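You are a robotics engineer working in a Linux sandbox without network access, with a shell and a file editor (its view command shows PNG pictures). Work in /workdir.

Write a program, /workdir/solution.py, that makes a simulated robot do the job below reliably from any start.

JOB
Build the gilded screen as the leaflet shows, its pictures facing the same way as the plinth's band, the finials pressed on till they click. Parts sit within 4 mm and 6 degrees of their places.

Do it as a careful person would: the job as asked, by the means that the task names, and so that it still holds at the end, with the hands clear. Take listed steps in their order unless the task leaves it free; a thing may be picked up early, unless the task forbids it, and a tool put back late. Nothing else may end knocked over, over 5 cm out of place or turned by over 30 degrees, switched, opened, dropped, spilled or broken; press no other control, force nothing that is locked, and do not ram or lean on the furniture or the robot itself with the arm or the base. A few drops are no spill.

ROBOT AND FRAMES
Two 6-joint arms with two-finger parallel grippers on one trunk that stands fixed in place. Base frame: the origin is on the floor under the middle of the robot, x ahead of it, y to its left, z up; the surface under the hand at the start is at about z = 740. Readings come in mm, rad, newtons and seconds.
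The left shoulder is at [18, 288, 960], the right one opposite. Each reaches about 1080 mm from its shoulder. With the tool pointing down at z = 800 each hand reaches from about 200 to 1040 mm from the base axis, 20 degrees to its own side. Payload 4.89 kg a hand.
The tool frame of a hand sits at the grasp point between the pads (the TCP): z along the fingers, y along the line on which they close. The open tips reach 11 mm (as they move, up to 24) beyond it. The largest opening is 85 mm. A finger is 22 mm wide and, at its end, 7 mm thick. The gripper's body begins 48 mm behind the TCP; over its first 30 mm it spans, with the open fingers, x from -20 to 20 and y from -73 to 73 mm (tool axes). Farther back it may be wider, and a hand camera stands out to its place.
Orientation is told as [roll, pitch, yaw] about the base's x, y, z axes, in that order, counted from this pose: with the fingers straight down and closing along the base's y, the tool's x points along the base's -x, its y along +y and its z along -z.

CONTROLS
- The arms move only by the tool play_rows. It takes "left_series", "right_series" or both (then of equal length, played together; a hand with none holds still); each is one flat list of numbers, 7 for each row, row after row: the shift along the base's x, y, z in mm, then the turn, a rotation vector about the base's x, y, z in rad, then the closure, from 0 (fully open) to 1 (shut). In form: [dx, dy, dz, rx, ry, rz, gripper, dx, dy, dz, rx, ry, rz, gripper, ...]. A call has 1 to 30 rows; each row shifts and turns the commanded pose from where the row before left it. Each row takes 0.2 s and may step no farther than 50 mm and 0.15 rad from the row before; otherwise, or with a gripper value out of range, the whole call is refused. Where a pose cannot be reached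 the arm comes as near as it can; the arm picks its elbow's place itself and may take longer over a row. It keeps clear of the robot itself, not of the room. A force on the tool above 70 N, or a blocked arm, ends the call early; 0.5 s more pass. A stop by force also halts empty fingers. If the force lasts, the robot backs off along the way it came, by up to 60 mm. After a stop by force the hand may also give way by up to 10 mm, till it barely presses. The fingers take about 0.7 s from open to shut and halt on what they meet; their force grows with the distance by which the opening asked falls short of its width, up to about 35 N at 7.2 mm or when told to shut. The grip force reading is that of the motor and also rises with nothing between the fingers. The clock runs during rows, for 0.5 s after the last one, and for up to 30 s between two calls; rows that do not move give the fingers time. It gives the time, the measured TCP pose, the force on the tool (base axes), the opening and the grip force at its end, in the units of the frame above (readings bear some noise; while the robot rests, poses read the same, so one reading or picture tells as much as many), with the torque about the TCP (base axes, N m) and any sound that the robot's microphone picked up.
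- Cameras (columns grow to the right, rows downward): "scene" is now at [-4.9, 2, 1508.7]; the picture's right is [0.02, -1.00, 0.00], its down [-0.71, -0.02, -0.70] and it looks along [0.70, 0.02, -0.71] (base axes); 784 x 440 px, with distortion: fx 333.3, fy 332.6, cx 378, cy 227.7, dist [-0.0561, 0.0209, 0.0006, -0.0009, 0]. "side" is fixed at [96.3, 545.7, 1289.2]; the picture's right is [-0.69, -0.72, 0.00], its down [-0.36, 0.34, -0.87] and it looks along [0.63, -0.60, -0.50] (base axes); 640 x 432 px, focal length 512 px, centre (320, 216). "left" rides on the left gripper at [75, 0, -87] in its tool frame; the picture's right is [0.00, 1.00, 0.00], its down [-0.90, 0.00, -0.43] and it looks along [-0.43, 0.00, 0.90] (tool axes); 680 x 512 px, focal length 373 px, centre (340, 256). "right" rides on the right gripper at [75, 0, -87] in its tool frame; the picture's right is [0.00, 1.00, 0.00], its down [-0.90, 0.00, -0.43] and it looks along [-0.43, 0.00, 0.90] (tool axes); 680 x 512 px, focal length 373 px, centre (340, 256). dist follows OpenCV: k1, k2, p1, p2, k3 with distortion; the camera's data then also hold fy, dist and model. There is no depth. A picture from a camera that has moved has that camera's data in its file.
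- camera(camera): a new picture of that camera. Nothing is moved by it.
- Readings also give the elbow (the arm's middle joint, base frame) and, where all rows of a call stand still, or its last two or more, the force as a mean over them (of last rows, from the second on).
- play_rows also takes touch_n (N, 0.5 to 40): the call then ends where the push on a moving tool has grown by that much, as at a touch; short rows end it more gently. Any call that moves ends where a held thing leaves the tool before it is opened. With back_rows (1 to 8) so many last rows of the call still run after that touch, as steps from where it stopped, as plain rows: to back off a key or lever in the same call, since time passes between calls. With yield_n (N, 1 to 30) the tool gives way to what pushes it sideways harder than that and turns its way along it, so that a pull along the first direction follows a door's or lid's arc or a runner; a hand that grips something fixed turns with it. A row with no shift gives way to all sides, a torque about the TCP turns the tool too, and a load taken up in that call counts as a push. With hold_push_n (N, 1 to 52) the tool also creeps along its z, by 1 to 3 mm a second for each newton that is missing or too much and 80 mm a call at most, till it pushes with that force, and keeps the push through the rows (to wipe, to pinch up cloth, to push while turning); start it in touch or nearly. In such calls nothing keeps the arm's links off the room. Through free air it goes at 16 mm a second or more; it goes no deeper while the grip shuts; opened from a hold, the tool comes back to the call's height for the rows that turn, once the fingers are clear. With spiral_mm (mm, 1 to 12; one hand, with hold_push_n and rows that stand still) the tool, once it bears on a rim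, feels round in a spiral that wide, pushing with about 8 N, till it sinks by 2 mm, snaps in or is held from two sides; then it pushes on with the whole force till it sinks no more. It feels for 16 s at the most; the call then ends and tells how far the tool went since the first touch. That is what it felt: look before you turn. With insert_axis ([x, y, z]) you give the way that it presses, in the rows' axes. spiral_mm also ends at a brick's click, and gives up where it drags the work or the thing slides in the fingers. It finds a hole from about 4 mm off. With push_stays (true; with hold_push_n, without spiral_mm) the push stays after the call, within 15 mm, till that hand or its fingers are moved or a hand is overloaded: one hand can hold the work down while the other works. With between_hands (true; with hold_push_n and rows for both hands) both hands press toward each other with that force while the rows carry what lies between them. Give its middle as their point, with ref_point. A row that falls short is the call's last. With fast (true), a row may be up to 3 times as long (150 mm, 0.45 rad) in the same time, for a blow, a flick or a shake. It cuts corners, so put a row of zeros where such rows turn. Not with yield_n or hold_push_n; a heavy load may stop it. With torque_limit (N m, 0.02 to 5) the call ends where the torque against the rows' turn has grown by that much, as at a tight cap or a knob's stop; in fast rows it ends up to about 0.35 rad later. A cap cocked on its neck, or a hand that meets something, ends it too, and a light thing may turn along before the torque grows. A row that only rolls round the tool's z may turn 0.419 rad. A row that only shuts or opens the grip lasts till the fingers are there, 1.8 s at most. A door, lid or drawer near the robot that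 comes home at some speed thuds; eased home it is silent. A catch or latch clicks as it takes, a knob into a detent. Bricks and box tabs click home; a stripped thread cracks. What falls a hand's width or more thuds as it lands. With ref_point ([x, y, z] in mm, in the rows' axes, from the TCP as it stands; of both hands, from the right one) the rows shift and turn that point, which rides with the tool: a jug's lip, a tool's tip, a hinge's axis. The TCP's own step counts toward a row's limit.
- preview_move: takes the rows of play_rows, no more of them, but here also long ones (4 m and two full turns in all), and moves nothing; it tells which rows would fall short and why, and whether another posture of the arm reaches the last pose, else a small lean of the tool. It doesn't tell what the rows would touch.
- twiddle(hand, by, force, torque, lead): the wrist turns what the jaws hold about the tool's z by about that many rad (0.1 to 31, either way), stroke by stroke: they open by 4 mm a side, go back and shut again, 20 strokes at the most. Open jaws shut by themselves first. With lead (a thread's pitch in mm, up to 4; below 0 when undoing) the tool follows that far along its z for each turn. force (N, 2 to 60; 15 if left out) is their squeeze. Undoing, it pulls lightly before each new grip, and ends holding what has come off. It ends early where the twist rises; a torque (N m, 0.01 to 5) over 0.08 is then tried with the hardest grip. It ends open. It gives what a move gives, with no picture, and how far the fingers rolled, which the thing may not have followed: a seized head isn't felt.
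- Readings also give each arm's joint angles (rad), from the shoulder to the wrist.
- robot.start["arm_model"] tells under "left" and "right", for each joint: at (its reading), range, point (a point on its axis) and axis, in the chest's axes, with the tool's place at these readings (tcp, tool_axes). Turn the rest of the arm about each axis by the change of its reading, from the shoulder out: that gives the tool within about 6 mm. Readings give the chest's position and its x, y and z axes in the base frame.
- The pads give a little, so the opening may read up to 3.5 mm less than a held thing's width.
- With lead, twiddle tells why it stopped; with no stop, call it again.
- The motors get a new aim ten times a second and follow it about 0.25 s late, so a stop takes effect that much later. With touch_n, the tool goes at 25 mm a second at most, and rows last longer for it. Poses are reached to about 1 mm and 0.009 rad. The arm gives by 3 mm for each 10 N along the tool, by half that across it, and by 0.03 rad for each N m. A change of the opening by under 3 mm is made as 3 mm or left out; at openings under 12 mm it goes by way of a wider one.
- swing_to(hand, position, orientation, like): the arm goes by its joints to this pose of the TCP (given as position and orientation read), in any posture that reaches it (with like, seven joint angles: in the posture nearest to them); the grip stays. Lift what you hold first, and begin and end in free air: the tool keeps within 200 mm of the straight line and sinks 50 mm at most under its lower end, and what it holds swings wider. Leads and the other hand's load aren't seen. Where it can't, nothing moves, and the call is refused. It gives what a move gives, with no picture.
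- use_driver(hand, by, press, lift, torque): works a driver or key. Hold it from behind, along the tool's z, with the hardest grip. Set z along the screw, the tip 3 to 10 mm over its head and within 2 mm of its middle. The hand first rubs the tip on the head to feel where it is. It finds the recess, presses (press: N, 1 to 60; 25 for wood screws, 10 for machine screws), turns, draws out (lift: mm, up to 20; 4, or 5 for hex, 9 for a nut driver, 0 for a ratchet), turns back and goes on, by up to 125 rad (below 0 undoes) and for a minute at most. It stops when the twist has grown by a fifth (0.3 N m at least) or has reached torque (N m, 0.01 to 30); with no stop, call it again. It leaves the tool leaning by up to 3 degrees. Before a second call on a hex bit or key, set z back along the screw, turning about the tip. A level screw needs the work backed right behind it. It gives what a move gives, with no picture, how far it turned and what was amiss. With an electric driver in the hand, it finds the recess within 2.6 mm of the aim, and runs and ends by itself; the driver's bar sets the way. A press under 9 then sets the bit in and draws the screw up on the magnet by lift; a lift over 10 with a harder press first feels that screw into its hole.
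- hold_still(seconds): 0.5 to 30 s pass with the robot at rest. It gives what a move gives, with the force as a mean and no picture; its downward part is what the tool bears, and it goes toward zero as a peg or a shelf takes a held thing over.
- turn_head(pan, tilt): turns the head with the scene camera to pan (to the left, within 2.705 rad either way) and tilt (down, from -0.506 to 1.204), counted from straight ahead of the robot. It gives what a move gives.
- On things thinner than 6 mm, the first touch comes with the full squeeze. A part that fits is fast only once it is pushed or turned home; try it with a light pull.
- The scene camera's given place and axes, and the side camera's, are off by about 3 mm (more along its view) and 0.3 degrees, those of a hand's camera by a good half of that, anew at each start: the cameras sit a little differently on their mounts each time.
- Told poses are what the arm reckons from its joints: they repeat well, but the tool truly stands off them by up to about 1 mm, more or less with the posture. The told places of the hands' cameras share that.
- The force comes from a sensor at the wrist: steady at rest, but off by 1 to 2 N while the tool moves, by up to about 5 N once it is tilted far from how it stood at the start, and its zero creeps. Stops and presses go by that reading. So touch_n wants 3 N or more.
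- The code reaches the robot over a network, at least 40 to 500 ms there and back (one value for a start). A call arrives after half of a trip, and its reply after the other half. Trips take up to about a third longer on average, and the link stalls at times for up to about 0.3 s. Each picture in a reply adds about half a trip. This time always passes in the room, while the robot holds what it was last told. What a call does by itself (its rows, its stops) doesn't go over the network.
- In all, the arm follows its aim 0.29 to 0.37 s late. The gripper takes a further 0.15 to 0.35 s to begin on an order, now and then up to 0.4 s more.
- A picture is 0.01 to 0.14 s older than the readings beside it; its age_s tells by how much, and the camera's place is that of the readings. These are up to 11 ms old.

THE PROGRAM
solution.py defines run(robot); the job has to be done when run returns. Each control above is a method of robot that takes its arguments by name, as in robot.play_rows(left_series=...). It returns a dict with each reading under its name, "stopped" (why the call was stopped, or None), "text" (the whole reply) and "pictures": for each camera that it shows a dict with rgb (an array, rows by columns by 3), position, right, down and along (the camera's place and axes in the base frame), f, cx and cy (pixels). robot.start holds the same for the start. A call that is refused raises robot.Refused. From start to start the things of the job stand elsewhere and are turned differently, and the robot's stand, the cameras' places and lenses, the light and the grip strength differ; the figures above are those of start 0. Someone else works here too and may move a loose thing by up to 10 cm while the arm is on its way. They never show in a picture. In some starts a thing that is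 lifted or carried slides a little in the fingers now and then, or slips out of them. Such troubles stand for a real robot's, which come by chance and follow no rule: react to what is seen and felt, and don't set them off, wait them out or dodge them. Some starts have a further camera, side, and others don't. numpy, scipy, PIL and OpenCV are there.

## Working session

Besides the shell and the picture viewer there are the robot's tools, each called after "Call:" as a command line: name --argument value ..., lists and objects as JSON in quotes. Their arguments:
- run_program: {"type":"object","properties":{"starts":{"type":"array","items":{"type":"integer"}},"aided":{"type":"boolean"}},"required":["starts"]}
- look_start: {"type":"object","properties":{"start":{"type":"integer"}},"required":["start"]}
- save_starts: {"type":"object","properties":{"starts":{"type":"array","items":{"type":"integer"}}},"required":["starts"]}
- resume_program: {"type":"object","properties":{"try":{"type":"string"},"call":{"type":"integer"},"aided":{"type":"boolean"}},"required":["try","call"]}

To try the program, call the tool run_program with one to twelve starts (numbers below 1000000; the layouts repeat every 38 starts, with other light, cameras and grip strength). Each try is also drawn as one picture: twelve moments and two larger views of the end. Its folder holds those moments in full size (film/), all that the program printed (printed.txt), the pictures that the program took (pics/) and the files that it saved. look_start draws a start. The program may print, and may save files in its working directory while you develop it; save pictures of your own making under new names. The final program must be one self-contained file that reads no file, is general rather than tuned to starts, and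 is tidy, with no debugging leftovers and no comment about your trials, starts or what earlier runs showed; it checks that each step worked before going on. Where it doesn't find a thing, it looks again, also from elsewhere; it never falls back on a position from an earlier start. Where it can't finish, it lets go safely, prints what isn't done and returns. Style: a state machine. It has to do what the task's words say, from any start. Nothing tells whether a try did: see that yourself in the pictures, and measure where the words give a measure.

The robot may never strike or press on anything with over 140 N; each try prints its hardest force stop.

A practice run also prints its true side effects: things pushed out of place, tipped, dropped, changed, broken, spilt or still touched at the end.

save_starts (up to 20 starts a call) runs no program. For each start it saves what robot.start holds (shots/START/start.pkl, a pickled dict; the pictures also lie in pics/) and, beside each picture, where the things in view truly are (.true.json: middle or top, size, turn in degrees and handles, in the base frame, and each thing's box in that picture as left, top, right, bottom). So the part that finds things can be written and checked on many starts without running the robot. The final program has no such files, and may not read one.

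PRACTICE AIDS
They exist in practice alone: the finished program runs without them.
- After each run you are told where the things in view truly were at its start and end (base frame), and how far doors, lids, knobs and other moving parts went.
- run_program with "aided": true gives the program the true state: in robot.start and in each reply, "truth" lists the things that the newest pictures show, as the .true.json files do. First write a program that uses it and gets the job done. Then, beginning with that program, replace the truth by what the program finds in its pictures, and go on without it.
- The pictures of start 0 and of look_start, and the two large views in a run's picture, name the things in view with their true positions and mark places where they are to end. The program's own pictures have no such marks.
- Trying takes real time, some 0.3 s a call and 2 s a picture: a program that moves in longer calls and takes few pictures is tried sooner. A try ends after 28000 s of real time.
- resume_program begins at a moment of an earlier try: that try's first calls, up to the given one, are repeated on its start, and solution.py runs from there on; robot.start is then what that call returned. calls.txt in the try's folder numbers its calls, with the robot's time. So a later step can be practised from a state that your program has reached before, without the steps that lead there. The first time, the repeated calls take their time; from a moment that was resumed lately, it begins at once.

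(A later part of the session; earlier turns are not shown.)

View /workdir/v/s0_scene.png

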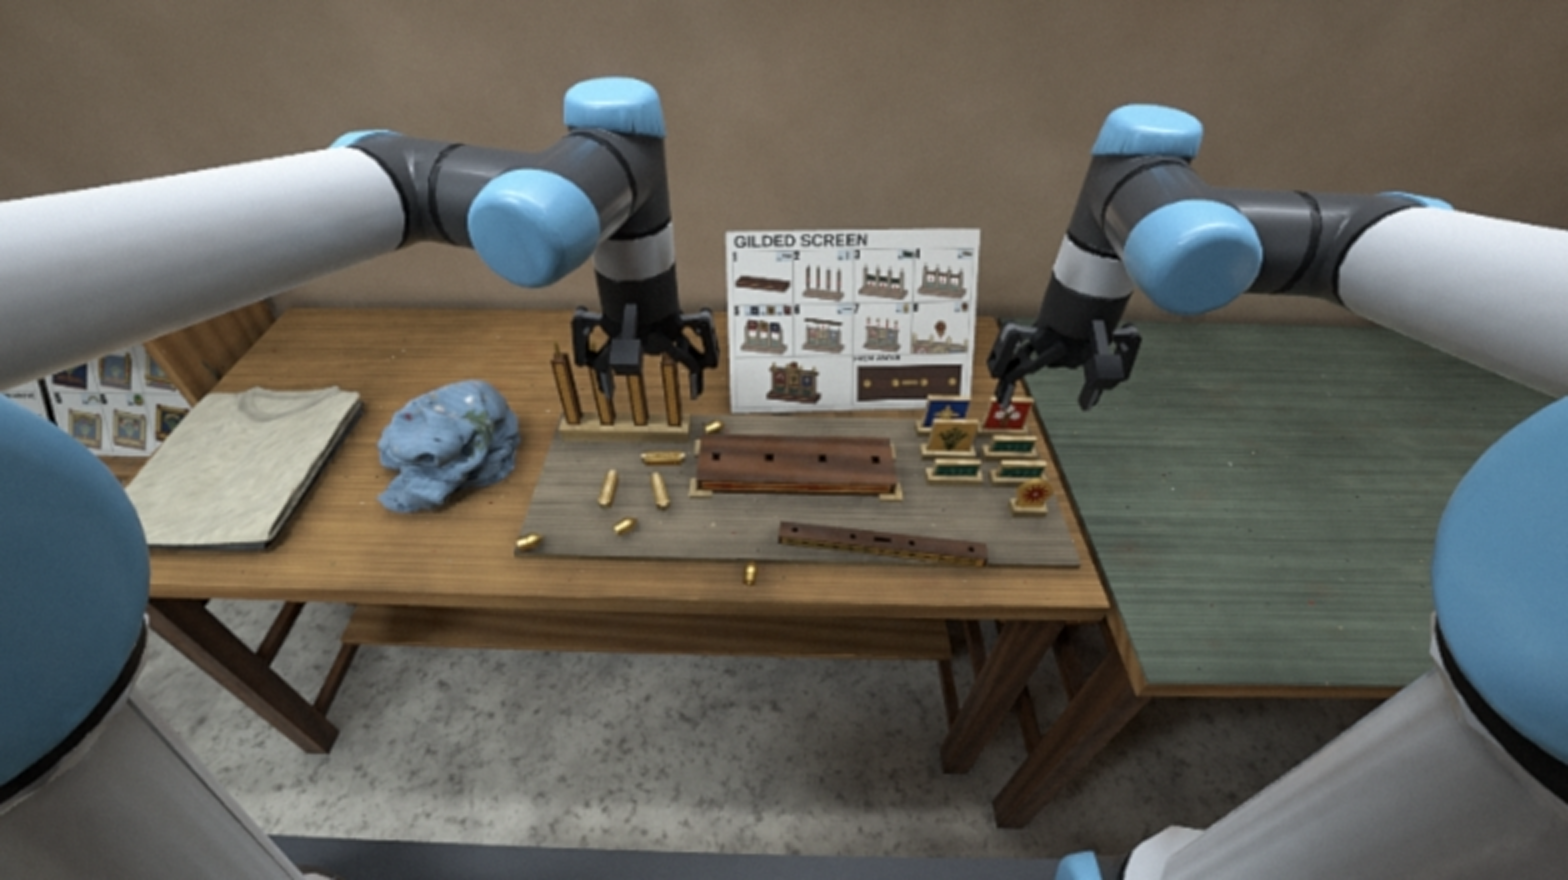

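View /workdir/v/s0_side.png

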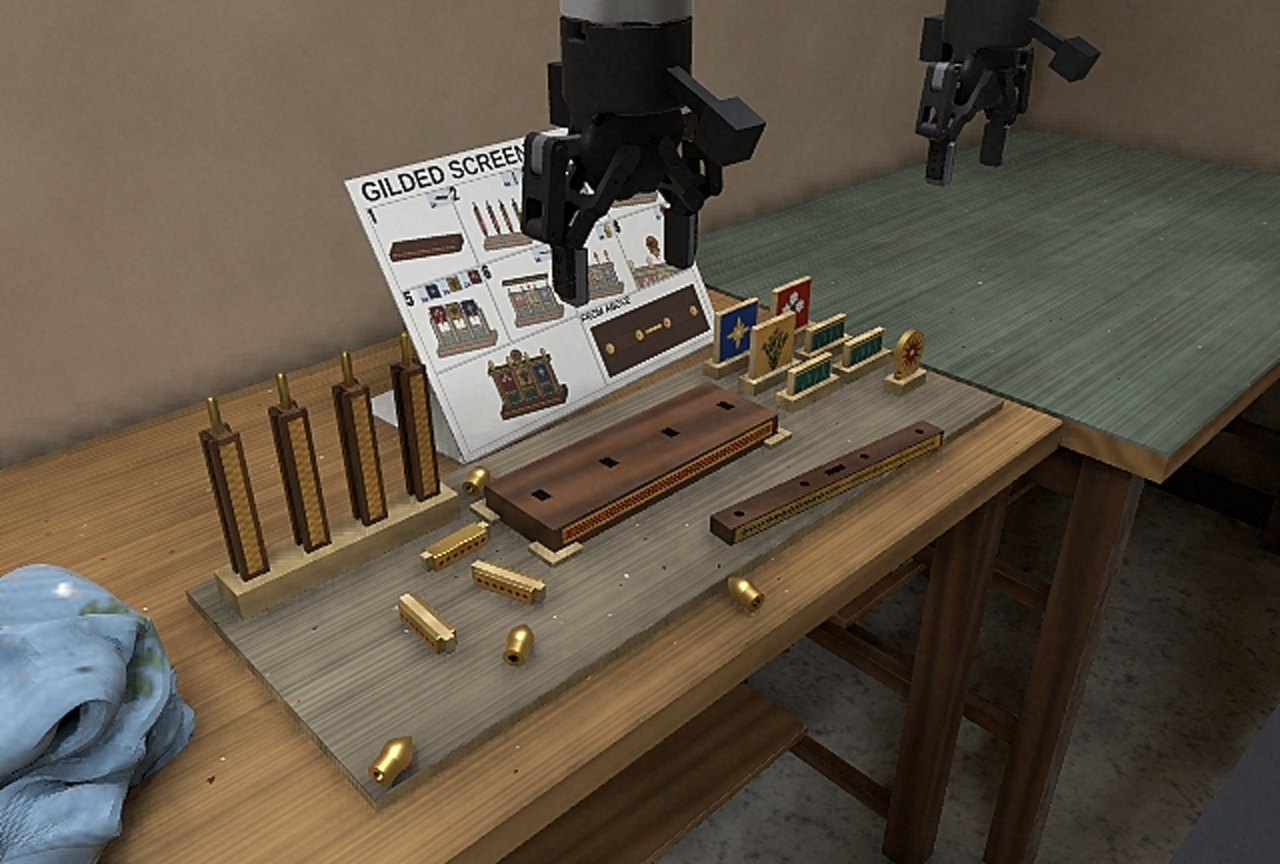

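View /workdir/v/s0_left.png

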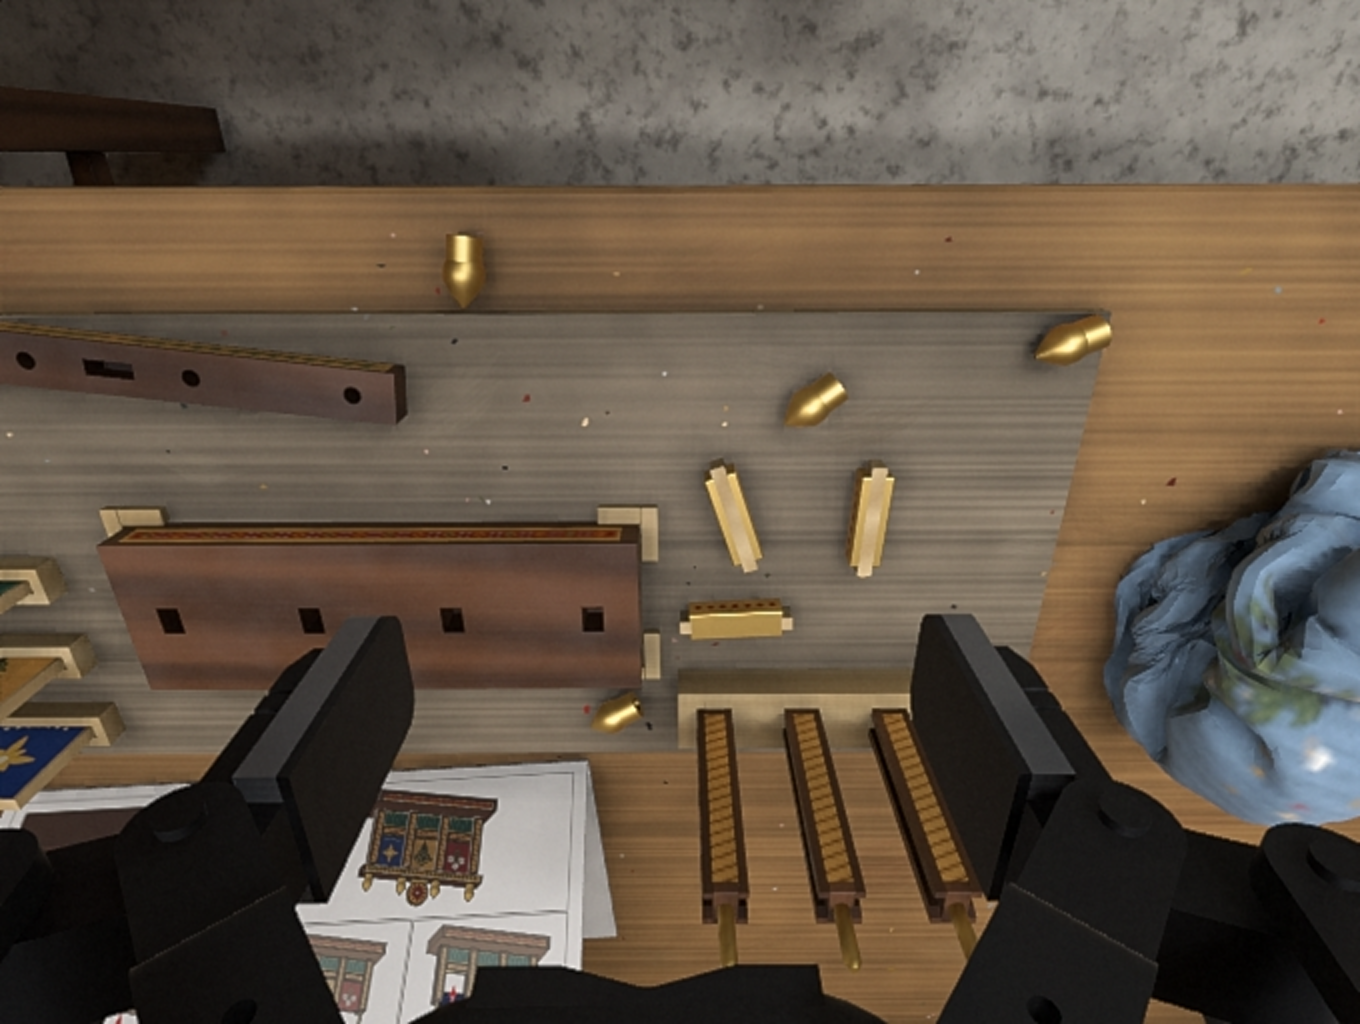

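View /workdir/v/s0_right.png

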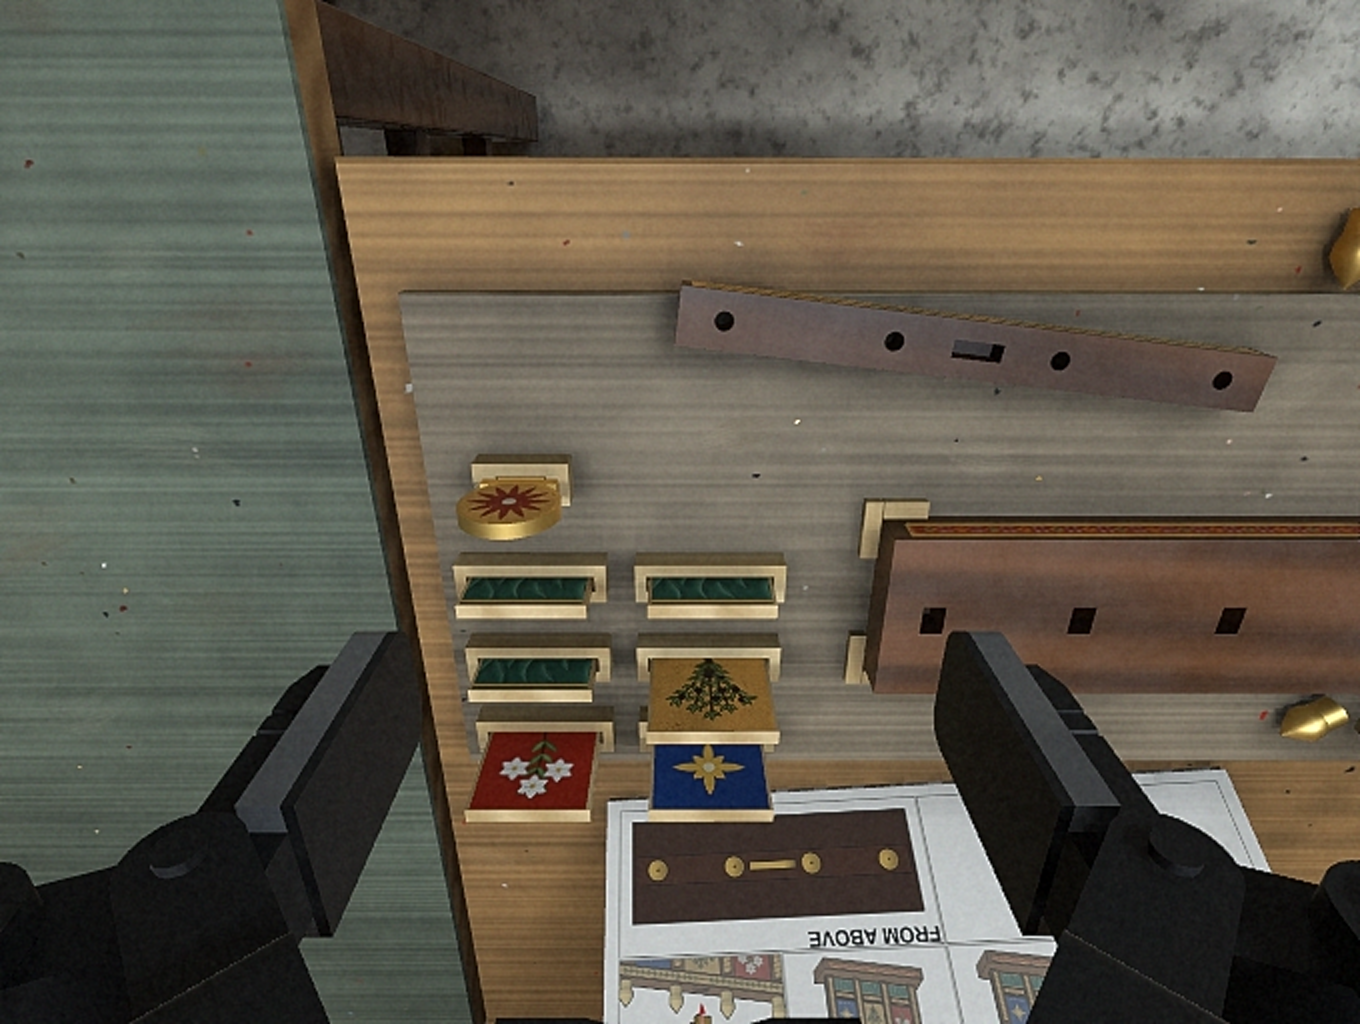

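```bash
cd /workdir; cat > t2.py <<'E'
import pickle,json,glob,numpy as np,cv2
for g in range(5):
    ims=[]
    for i in range(g*8,min(38,g*8+8)):
        s=pickle.load(open(f'shots/{i}/start.pkl','rb'))
        im=s['pictures']['scene']['rgb'][90:330,190:600,::-1]
        im=cv2.resize(im,None,fx=2,fy=2,interpolation=cv2.INTER_CUBIC)
        cv2.putText(im,str(i),(10,30),0,1,(0,255,255),2)
        ims.append(im)
    while len(ims)<8: ims.append(ims[0]*0)
    cv2.imwrite(f'v/m{g}.png',np.vstack([np.hstack(ims[j:j+2]) for j in range(0,8,2)]))
E
python3 t2.py
```

```text
(no output)
```

View /workdir/v/m0.png

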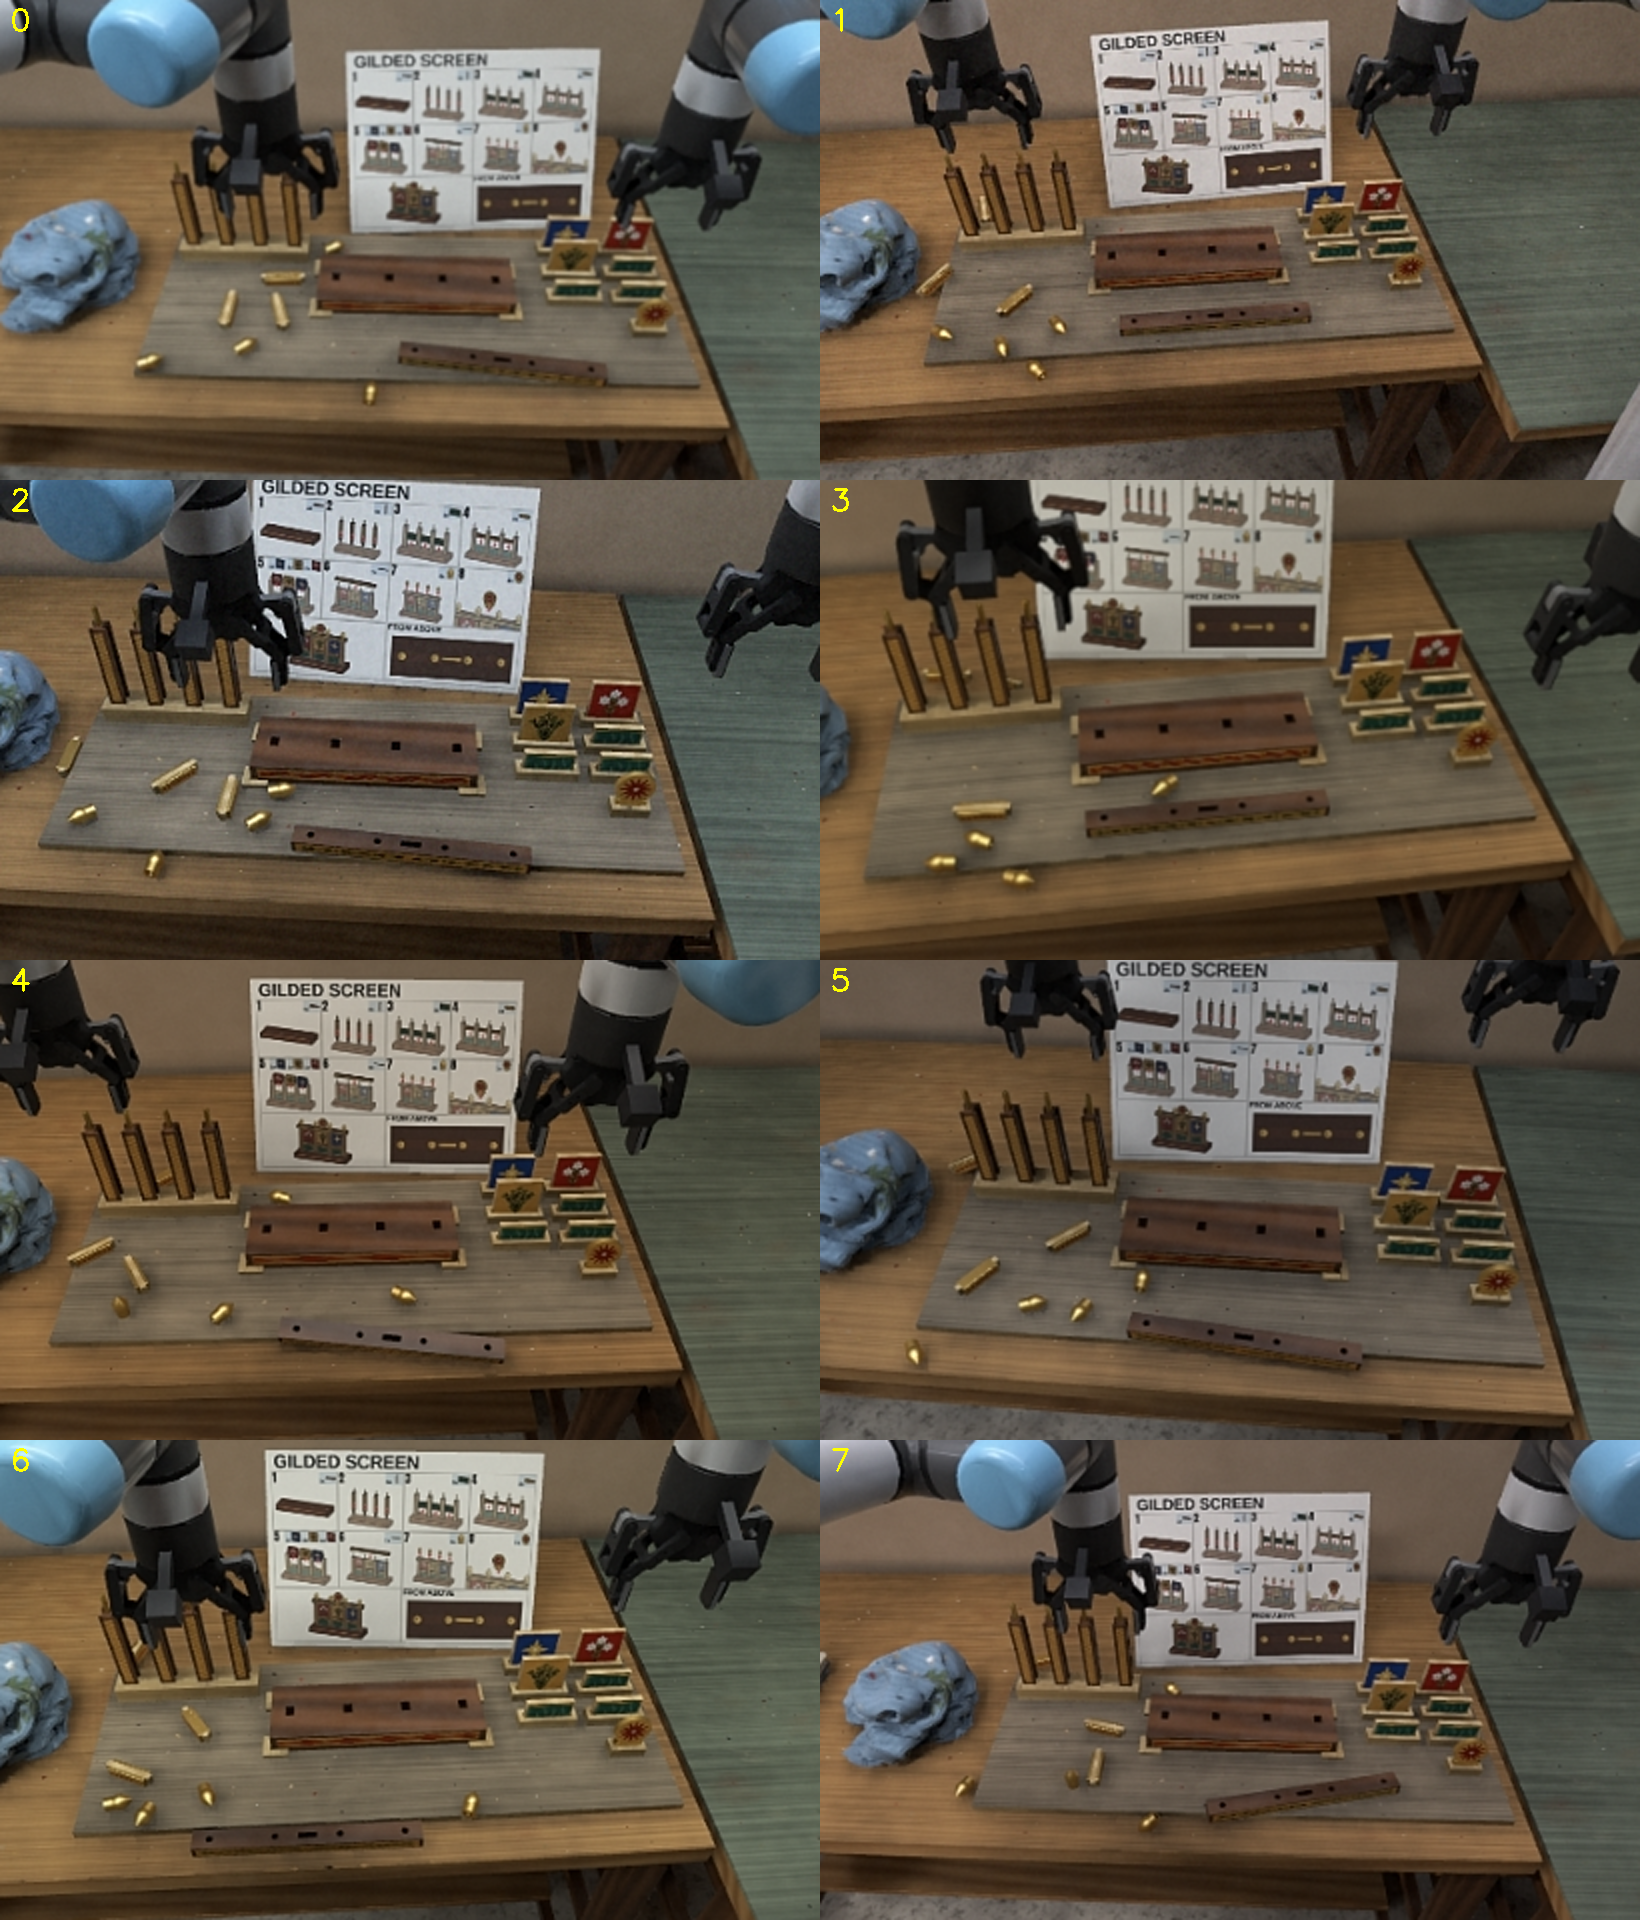

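View /workdir/v/m1.png

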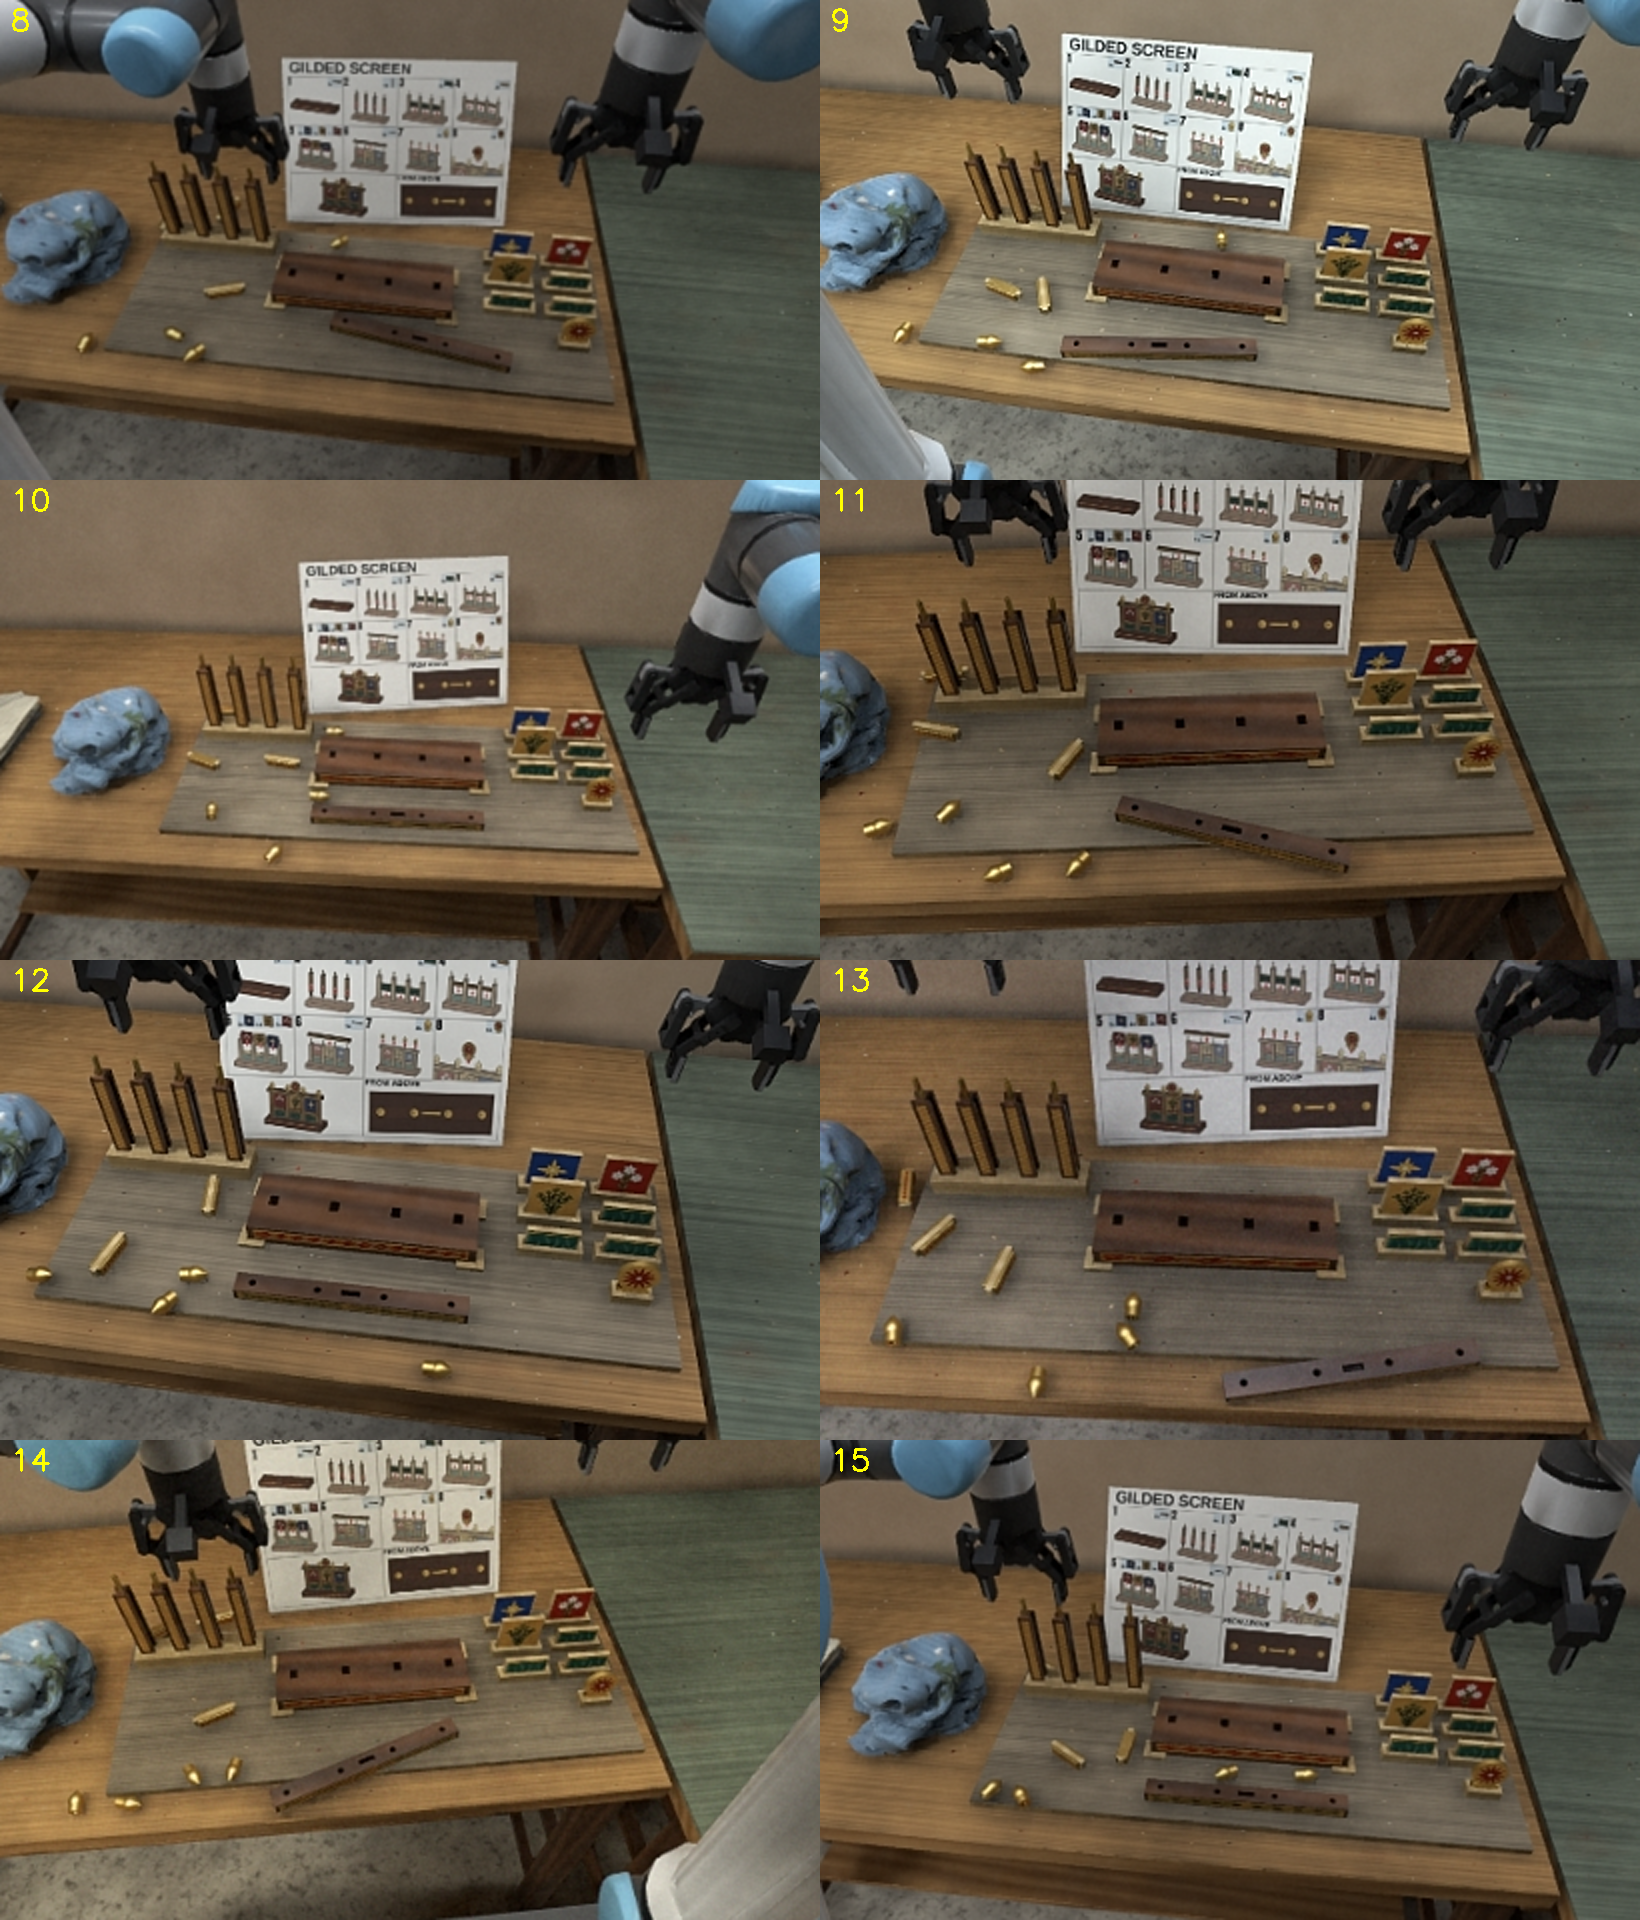

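```bash
cd /workdir; cat > t1.py <<'E'
import pickle,json,glob,numpy as np,cv2
for i in range(38):
    s=pickle.load(open(f'shots/{i}/start.pkl','rb'))
    seen=set()
    for f in glob.glob(f'shots/{i}/pics/*.true.json'):
        for t in json.load(open(f))['things']:
            k=(t['name'],tuple(t['centre']),t['yaw'],t['tilt'],tuple(t['size']))
            seen.add(k)
    c=[k for k in seen if k[0]=='sun crest'][0]
    o=np.array(c[1])-[639,-390,789]
    print(i,o[:2],c[2],len(seen),' | '.join(f"{k[0].split()[-1][:4]} {k[1][0]-o[0]:.0f},{k[1][1]-o[1]:.0f},{k[1][2]:.0f} y{k[2]:.0f} t{k[3]}" for k in sorted(seen) if k[0] in('gilded rail','top beam','acorn finial')))
print({k[0]:k[4] for k in seen})
E
python3 t1.py
```

```text
0 [0. 0.] -90.0 16 fini 558,330,763 y111 t85 | rail 657,160,760 y-162 t0 | rail 659,238,760 y178 t0 | rail 728,163,760 y-87 t0 | beam 568,-164,761 y-97 t0
1 [0. 0.] -90.0 16 fini 522,190,750 y143 t85 | rail 646,230,760 y-42 t0 | rail 705,368,756 y134 t19 | rail 882,316,748 y13 t0 | beam 585,-79,761 y91 t0
2 [ 50. 100.] -90.0 16 fini 525,200,750 y80 t85 | rail 626,128,760 y179 t0 | rail 660,206,760 y137 t0 | rail 701,366,748 y-180 t0 | beam 554,-110,761 y86 t0
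3 [  0. -50.] -90.0 16 fini 578,227,762 y-34 t85 | rail 621,223,760 y88 t0 | rail 853,207,757 y47 t21 | rail 890,292,748 y-99 t0 | beam 587,-45,761 y-90 t0
4 [ 0. 50.] -90.0 16 fini 580,128,763 y137 t85 | rail 650,258,760 y-149 t0 | rail 696,332,760 y-54 t0 | rail 871,255,748 y129 t0 | beam 530,-93,757 y-97 t15
5 [-100.   50.] -90.0 16 fini 633,69,762 y115 t85 | rail 622,291,760 y144 t0 | rail 699,182,760 y-48 t0 | rail 843,366,757 y107 t19 | beam 547,-68,761 y-95 t0
6 [-50.   0.] -90.0 16 fini 582,299,762 y18 t85 | rail 631,294,760 y-114 t0 | rail 714,214,760 y-146 t0 | rail 876,330,754 y-10 t11 | beam 522,54,749 y-90 t0
7 [0. 0.] -90.0 16 fini 578,377,750 y69 t85 | rail 616,178,760 y-1 t0 | rail 702,176,760 y76 t0 | rail 878,324,748 y115 t0 | beam 572,-136,761 y102 t0
8 [-100.  150.] -90.0 16 fini 554,389,750 y52 t85 | rail 678,190,760 y-72 t0 | rail 840,352,760 y3 t0 | rail 890,250,748 y-19 t0 | beam 612,-147,761 y-99 t0
9 [-150.  150.] -90.0 16 fini 553,385,750 y112 t85 | rail 649,182,760 y22 t0 | rail 653,251,760 y-107 t0 | rail 831,231,760 y82 t0 | beam 579,-19,761 y97 t0
10 [50. 50.] -90.0 16 fini 586,272,763 y-170 t85 | rail 704,319,760 y70 t0 | rail 711,172,760 y81 t0 | rail 863,303,749 y92 t90 | beam 587,-45,761 y-90 t0
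11 [-100.    0.] -90.0 16 fini 598,289,762 y59 t85 | rail 674,148,760 y149 t0 | rail 734,331,760 y-104 t0 | rail 856,345,748 y-83 t0 | beam 551,-62,761 y-107 t0
12 [-100.  150.] -90.0 16 fini 568,350,762 y135 t72 | rail 612,277,760 y166 t0 | rail 728,172,760 y8 t0 | rail 886,308,748 y15 t0 | beam 587,-45,761 y-90 t0
13 [-150.   50.] -90.0 16 fini 561,53,763 y-140 t85 | rail 643,218,760 y-11 t0 | rail 694,314,760 y-32 t0 | rail 782,379,749 y-167 t90 | beam 529,-203,758 y-80 t13
14 [-150.    0.] -90.0 16 fini 526,318,750 y153 t85 | rail 663,202,760 y112 t0 | rail 856,307,756 y135 t19 | rail 878,216,748 y-73 t0 | beam 555,-24,761 y-70 t0
15 [ 0. 50.] -90.0 16 fini 563,323,763 y149 t85 | rail 641,229,760 y57 t0 | rail 667,144,760 y176 t0 | rail 843,327,760 y-120 t0 | beam 587,-45,761 y-90 t0
16 [  0. -50.] -90.0 16 fini 585,278,763 y-115 t85 | rail 634,384,748 y171 t0 | rail 685,215,760 y69 t0 | rail 892,287,748 y-170 t0 | beam 587,-45,761 y-90 t0
17 [50. 50.] -90.0 16 fini 569,225,762 y-89 t85 | rail 651,330,760 y-100 t0 | rail 694,222,760 y-12 t0 | rail 857,294,757 y-179 t16 | beam 573,-23,761 y-114 t0
18 [-100.   50.] -90.0 16 fini 516,117,750 y-146 t85 | rail 697,193,760 y89 t0 | rail 727,351,760 y-107 t0 | rail 826,379,748 y173 t0 | beam 607,-22,761 y-99 t0
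19 [  0. 100.] -90.0 16 fini 559,318,763 y18 t85 | rail 661,175,760 y-130 t0 | rail 758,386,748 y3 t0 | rail 892,296,748 y-149 t0 | beam 587,-45,761 y-90 t0
20 [-50.  50.] -90.0 16 fini 525,283,750 y-162 t85 | rail 625,339,760 y-95 t0 | rail 644,153,760 y-28 t0 | rail 867,264,749 y-87 t90 | beam 528,-143,758 y79 t12
21 [-50. 100.] -90.0 16 fini 591,343,763 y22 t85 | rail 648,173,760 y124 t0 | rail 669,259,760 y-67 t0 | rail 881,323,748 y-94 t0 | beam 587,-45,761 y-90 t0
22 [50.  0.] -90.0 16 fini 506,117,750 y-131 t85 | rail 699,338,760 y9 t0 | rail 716,162,760 y-111 t0 | rail 890,294,748 y-36 t0 | beam 587,-45,761 y-90 t0
23 [ 50. -50.] -90.0 16 fini 558,335,763 y47 t85 | rail 700,208,760 y-177 t0 | rail 837,236,760 y91 t0 | rail 860,347,756 y-16 t15 | beam 587,-45,761 y-90 t0
24 [0. 0.] -90.0 16 fini 626,21,763 y-6 t85 | rail 637,200,760 y97 t0 | rail 706,170,760 y29 t0 | rail 746,378,748 y18 t0 | beam 587,-45,761 y-90 t0
25 [-50.  50.] -90.0 16 fini 548,316,763 y-21 t85 | rail 632,179,760 y77 t0 | rail 800,383,749 y168 t90 | rail 843,221,760 y-81 t0 | beam 587,-45,761 y-90 t0
26 [ 50. -50.] -90.0 16 fini 550,215,763 y-29 t85 | rail 683,168,760 y-68 t0 | rail 726,249,760 y131 t0 | rail 838,268,760 y74 t0 | beam 587,-45,761 y-90 t0
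27 [-100.    0.] -90.0 16 fini 561,147,763 y177 t85 | rail 625,112,760 y-84 t0 | rail 726,345,760 y82 t0 | rail 883,319,748 y-10 t0 | beam 587,-45,761 y-90 t0
28 [-100.  100.] -90.0 16 fini 577,268,763 y93 t85 | rail 625,361,758 y86 t20 | rail 635,230,760 y-81 t0 | rail 866,271,748 y81 t0 | beam 570,-89,761 y78 t0
29 [0. 0.] -90.0 16 fini 593,339,762 y-98 t85 | rail 655,208,760 y175 t0 | rail 732,379,748 y180 t0 | rail 840,272,760 y103 t0 | beam 547,53,761 y-109 t0
30 [-50. 100.] -90.0 16 fini 518,332,750 y-164 t85 | rail 613,179,760 y-110 t0 | rail 641,332,760 y-58 t0 | rail 676,213,760 y47 t0 | beam 573,-132,761 y102 t0
31 [-100.  100.] -90.0 16 fini 592,352,763 y-93 t85 | rail 632,98,760 y-76 t0 | rail 654,225,760 y-8 t0 | rail 673,335,760 y-41 t0 | beam 577,-115,761 y-112 t0
32 [-50.   0.] -90.0 16 fini 546,185,763 y12 t85 | rail 665,352,760 y151 t0 | rail 728,166,760 y-43 t0 | rail 893,269,748 y-123 t0 | beam 575,-212,761 y83 t0
33 [-50.  50.] -90.0 16 fini 517,333,750 y113 t85 | rail 638,294,760 y-176 t0 | rail 658,147,760 y-155 t0 | rail 880,246,748 y-154 t0 | beam 559,-107,761 y79 t0
34 [50. 50.] -90.0 16 fini 526,141,750 y-173 t85 | rail 668,380,748 y7 t0 | rail 670,201,760 y119 t0 | rail 798,369,755 y22 t22 | beam 579,-182,761 y81 t0
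35 [-100.  -50.] -90.0 16 fini 636,30,762 y27 t85 | rail 608,152,760 y170 t0 | rail 717,165,760 y94 t0 | rail 833,371,748 y166 t0 | beam 559,-312,761 y-107 t0
36 [-150.  -50.] -90.0 16 fini 573,346,763 y-46 t85 | rail 640,221,760 y83 t0 | rail 868,349,748 y124 t0 | rail 883,275,748 y-139 t0 | beam 586,24,761 y-93 t0
37 [-50. 100.] -90.0 16 fini 797,67,763 y-115 t85 | rail 613,271,760 y-83 t0 | rail 650,383,749 y-1 t90 | rail 881,254,748 y-162 t0 | beam 587,-45,761 y-90 t0
{'gilded rail': (68.0, 18.0, 16.0), 'short green panel': (68.0, 8.0, 40.0), 'olive panel': (68.0, 8.0, 73.0), 'grooved post': (22.0, 22.0, 180.0), 'star panel': (68.0, 8.0, 73.0), 'sun crest': (50.0, 8.0, 66.0), 'acorn finial': (21.0, 21.0, 35.0), 'lily panel': (68.0, 8.0, 73.0), 'top beam': (290.0, 28.0, 18.0)}
```

Call:
look_start --start 13

```text
time_s: 0.0
left_position: [660.5, 292.7, 1055.6]
left_orientation: [0.0, 0.0, 0.0]
left_wrist_force: [0.0, 0.0, 0.0]
left_torque: [0.0, 0.0, 0.0]
left_width: 85.3
left_finger_force: 0.1
left_joint angles: [-0.01, 0.271, 0.0, 1.485, 1.756, 1.571, -0.01]
left_elbow: [174.0, 413.8, 1369.9]
right_position: [521.6, -286.9, 1085.0]
right_orientation: [0.0, 0.0, 0.0]
right_wrist_force: [0.0, 0.0, 0.0]
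right_torque: [0.0, 0.0, 0.0]
right_width: 85.3
right_finger_force: 0.0
right_joint angles: [-0.002, -0.063, 0.0, 1.78, 1.717, 1.571, -0.002]
right_elbow: [33.0, -413.0, 1384.0]
chest position: [0.1, 0.0, 960.0]
chest axes: [[1.0, 0.0, 0.0], [0.0, 1.0, 0.0], [0.0, 0.0, 1.0]]
head pan, tilt: [0.045, 0.915]
pictures: runs/003_start13/pics/000_scene.png, runs/003_start13/pics/000_right.png, runs/003_start13/pics/000_left.png, runs/003_start13/pics/000_side.png
```

```bash
cd /workdir; cat > lib0.py <<'E'
import numpy as np, cv2, time, pickle
from scipy.spatial.transform import Rotation as Rot
R0 = np.diag([-1.0, 1.0, -1.0])
def rpy(r,p,y): return Rot.from_euler('xyz',[r,p,y]).as_matrix() @ R0
class Arm:
    def __init__(s, robot, side):
        s.robot=robot; s.side=side; s.last=robot.start
        s.p=np.array(robot.start[side+'_position'],float); s.R=rpy(*robot.start[side+'_orientation']); s.g=0.0
    def go(s,p,R=None,g=None,step=45,rstep=0.14,**kw):
        p=np.array(p,float); R=s.R if R is None else R; g=s.g if g is None else g
        rv=Rot.from_matrix(R@s.R.T).as_rotvec(); d=p-s.p
        n=int(max(1,np.ceil(np.linalg.norm(d)/step),np.ceil(np.linalg.norm(rv)/rstep)))
        rows=[[*(d/n),*(rv/n),g]]*n
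        for i in range(0,n,30):
            r=s.robot.play_rows(**{s.side+'_series':[float(x) for row in rows[i:i+30] for x in row]},**kw)
        s.p,s.R,s.g=p,R,g; s.last=r
        return r
def save(r,name):
    for c,p in r['pictures'].items():
        cv2.imwrite(f'{name}_{c}.png',p['rgb'][:,:,::-1])
    pickle.dump(r,open(name+'.pkl','wb'))
E
cat lib0.py > solution.py; cat >> solution.py <<'E'
def run(robot):
    L=Arm(robot,'left'); R=Arm(robot,'right')
    print(robot.start.keys(), [a for a in dir(robot) if not a.startswith('_')])
    print(robot.start.get('truth'))
    t=time.time()
    r=R.go([560,-400,1050]); print(r['text'], list(r['pictures']), time.time()-t)
    r=L.go([680,-45,1050],rpy(0,-0.6,0)); print(r['text'], list(r['pictures']), time.time()-t)
    r=robot.camera(camera='left'); print(r['text'],r.keys()); save(r,'a')
    for i,(y,z) in enumerate([(30,1030),(-120,1030),(-120,930),(30,930)]):
        r=L.go([800+(z-930)*0.3,y,z],rpy(0,-0.7,0)); 
        r=robot.camera(camera='left'); save(r,f'b{i}')
    L.go([650,30,1000],rpy(0,0,0))
    for i,(p,o) in enumerate([([680,200,860],(0,0,0)),([690,200,900],(0,-0.7,0)),([800,230,1020],(0,0.3,0)),([700,30,860],(0,0.0,0)),([600,-100,860],(0,0.0,0)),([590,230,830],(0,0.0,0))]):
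        L.go([L.p[0],L.p[1],1020]); L.go([p[0],p[1],1020],rpy(*o)); r=L.go(p); r=robot.camera(camera='left'); save(r,f'c{i}')
    L.go([550,300,1050])
    for i,(p,o) in enumerate([([700,-340,900],(0,0,0)),([620,-340,870],(0,-0.6,0))]):
        R.go([R.p[0],R.p[1],1020]); R.go([p[0],p[1],1020],rpy(*o)); r=R.go(p); r=robot.camera(camera='right'); save(r,f'd{i}')
E
```

```text
(no output)
```

Call:
run_program --starts '[0]' --aided true

```text
start 0: the program ran to its end; ended at 52 s after 45 calls; force stops 0; side effects: none; picture: runs/004_start0/film.png
truly, at the start (base frame, mm): grooved post middle [794.0, 315.0, 848.0], turned -90.0 degrees; grooved post middle [794.0, 260.0, 848.0], turned -90.0 degrees; grooved post middle [794.0, 205.0, 848.0], turned -90.0 degrees; grooved post middle [794.0, 150.0, 848.0], turned -90.0 degrees; short green panel middle [754.0, -390.0, 776.0], turned -90.0 degrees; gilded rail middle [657.0, 160.0, 760.0], turned -162.0 degrees; short green panel middle [699.0, -290.0, 776.0], turned -90.0 degrees; gilded rail middle [659.0, 238.0, 760.0], turned 178.0 degrees; short green panel middle [699.0, -390.0, 776.0], turned -90.0 degrees; gilded rail middle [728.0, 163.0, 760.0], turned -87.0 degrees; lily panel middle [809.0, -390.0, 792.0], turned -90.0 degrees; olive panel middle [754.0, -290.0, 792.0], turned -90.0 degrees; star panel middle [809.0, -290.0, 792.0], turned -90.0 degrees; top beam middle [568.0, -164.0, 761.0], turned -97.0 degrees; sun crest middle [639.0, -390.0, 789.0], turned -90.0 degrees; acorn finial middle [558.0, 330.0, 763.0], turned 111.0 degrees
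truly, at the end (base frame, mm): grooved post middle [794.0, 315.0, 848.0], turned -90.0 degrees; grooved post middle [794.0, 260.0, 848.0], turned -90.0 degrees; grooved post middle [794.0, 205.0, 848.0], turned -90.0 degrees; grooved post middle [794.0, 150.0, 848.0], turned -90.0 degrees; short green panel middle [754.0, -390.0, 776.0], turned -90.0 degrees; gilded rail middle [657.0, 160.0, 760.0], turned -162.0 degrees; short green panel middle [699.0, -290.0, 776.0], turned -90.0 degrees; gilded rail middle [659.0, 238.0, 760.0], turned 178.0 degrees; short green panel middle [699.0, -390.0, 776.0], turned -90.0 degrees; gilded rail middle [728.0, 163.0, 760.0], turned -87.0 degrees; lily panel middle [809.0, -390.0, 792.0], turned -90.0 degrees; olive panel middle [754.0, -290.0, 792.0], turned -90.0 degrees; star panel middle [809.0, -290.0, 792.0], turned -90.0 degrees; top beam middle [568.0, -164.0, 761.0], turned -97.0 degrees; sun crest middle [639.0, -390.0, 789.0], turned -90.0 degrees; acorn finial middle [558.0, 330.0, 763.0], turned 111.0 degrees
.0], 'size': [68.0, 8.0, 73.0], 'yaw': -90.0, 'tilt': 0, 'foot_top_z': [756.0, 829.0]}, {'name': 'olive panel', 'centre': [754.0, -290.0, 792.0], 'size': [68.0, 8.0, 73.0], 'yaw': -90.0, 'tilt': 0, 'foot_top_z': [756.0, 829.0]}, {'name': 'star panel', 'centre': [809.0, -290.0, 792.0], 'size': [68.0, 8.0, 73.0], 'yaw': -90.0, 'tilt': 0, 'foot_top_z': [756.0, 829.0]}, {'name': 'top beam', 'centre': [568.0, -164.0, 761.0], 'size': [290.0, 28.0, 18.0], 'yaw': -97.0, 'tilt': 0, 'foot_top_z': [752.0, 770.0]}, {'name': 'sun crest', 'centre': [639.0, -390.0, 789.0], 'size': [50.0, 8.0, 66.0], 'yaw': -90.0, 'tilt': 0, 'foot_top_z': [756.0, 822.0]}, {'name': 'acorn finial', 'centre': [558.0, 330.0, 763.0], 'size': [21.0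, 21.0, 35.0], 'yaw': 111.0, 'tilt': 85, 'foot_top_z': [751.0, 775.0]}]
time_s: 1.3
left_position: [546.0, 125.1, 1056.7]
left_orientation: [-0.001, -0.002, -0.002]
left_wrist_force: [0.1, -0.1, 0.2]
left_torque: [0.01, 0.01, 0.0]
left_width: 85.2
left_finger_force: 0.1
left_joint angles: [0.307, 0.162, 0.0, 1.616, 1.78, 1.571, 0.305]
left_elbow: [123.1, 393.0, 1379.1]
right_position: [559.8, -400.0, 1050.0]
right_orientation: [0.002, -0.002, 0.0]
right_wrist_force: [0.0, -0.5, 0.1]
right_torque: [0.07, 0.01, 0.0]
right_width: 85.2
right_finger_force: 0.1
right_joint angles: [-0.232, 0.002, 0.0, 1.808, 1.812, 1.569, -0.232]
right_elbow: [61.9, -413.1, 1385.0]
right joints allow a turn about the tool's z of: [3.142, -2.793]
chest position: [0.1, -0.1, 960.2]
chest axes: [[1.0, -0.0001, 0.0], [0.0001, 1.0, 0.0], [0.0, 0.0, 1.0]]
head pan, tilt: [0.024, 0.789] [] 0.9189767837524414
time_s: 3.1
left_position: [679.4, -45.0, 1050.4]
left_orientation: [0.002, -0.593, 0.003]
left_wrist_force: [1.3, -1.5, 0.2]
left_torque: [0.12, 0.19, 0.12]
left_width: 85.2
left_finger_force: 0.1
left_joint angles: [0.565, 0.496, 0.0, 1.419, 2.429, 1.878, 0.487]
left_elbow: [226.9, 305.9, 1333.9]
right_position: [559.5, -400.3, 1050.3]
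right_orientation: [0.0, -0.002, 0.0]
right_wrist_force: [0.3, -0.8, 0.4]
right_torque: [0.1, 0.04, 0.0]
right_width: 85.2
right_finger_force: 0.2
right_joint angles: [-0.232, 0.002, 0.0, 1.808, 1.812, 1.571, -0.23]
right_elbow: [61.9, -413.1, 1385.0]
left joints allow a turn about the tool's z of: [3.491, -2.443]
chest position: [0.1, -0.2, 960.2]
chest axes: [[1.0, -0.0001, 0.0], [0.0001, 1.0, 0.0001], [0.0, -0.0001, 1.0]]
head pan, tilt: [0.024, 0.789] [] 2.0813169479370117
taken dict_keys(['stopped', 'text', 'taken', 'truth', 'pictures'])
```

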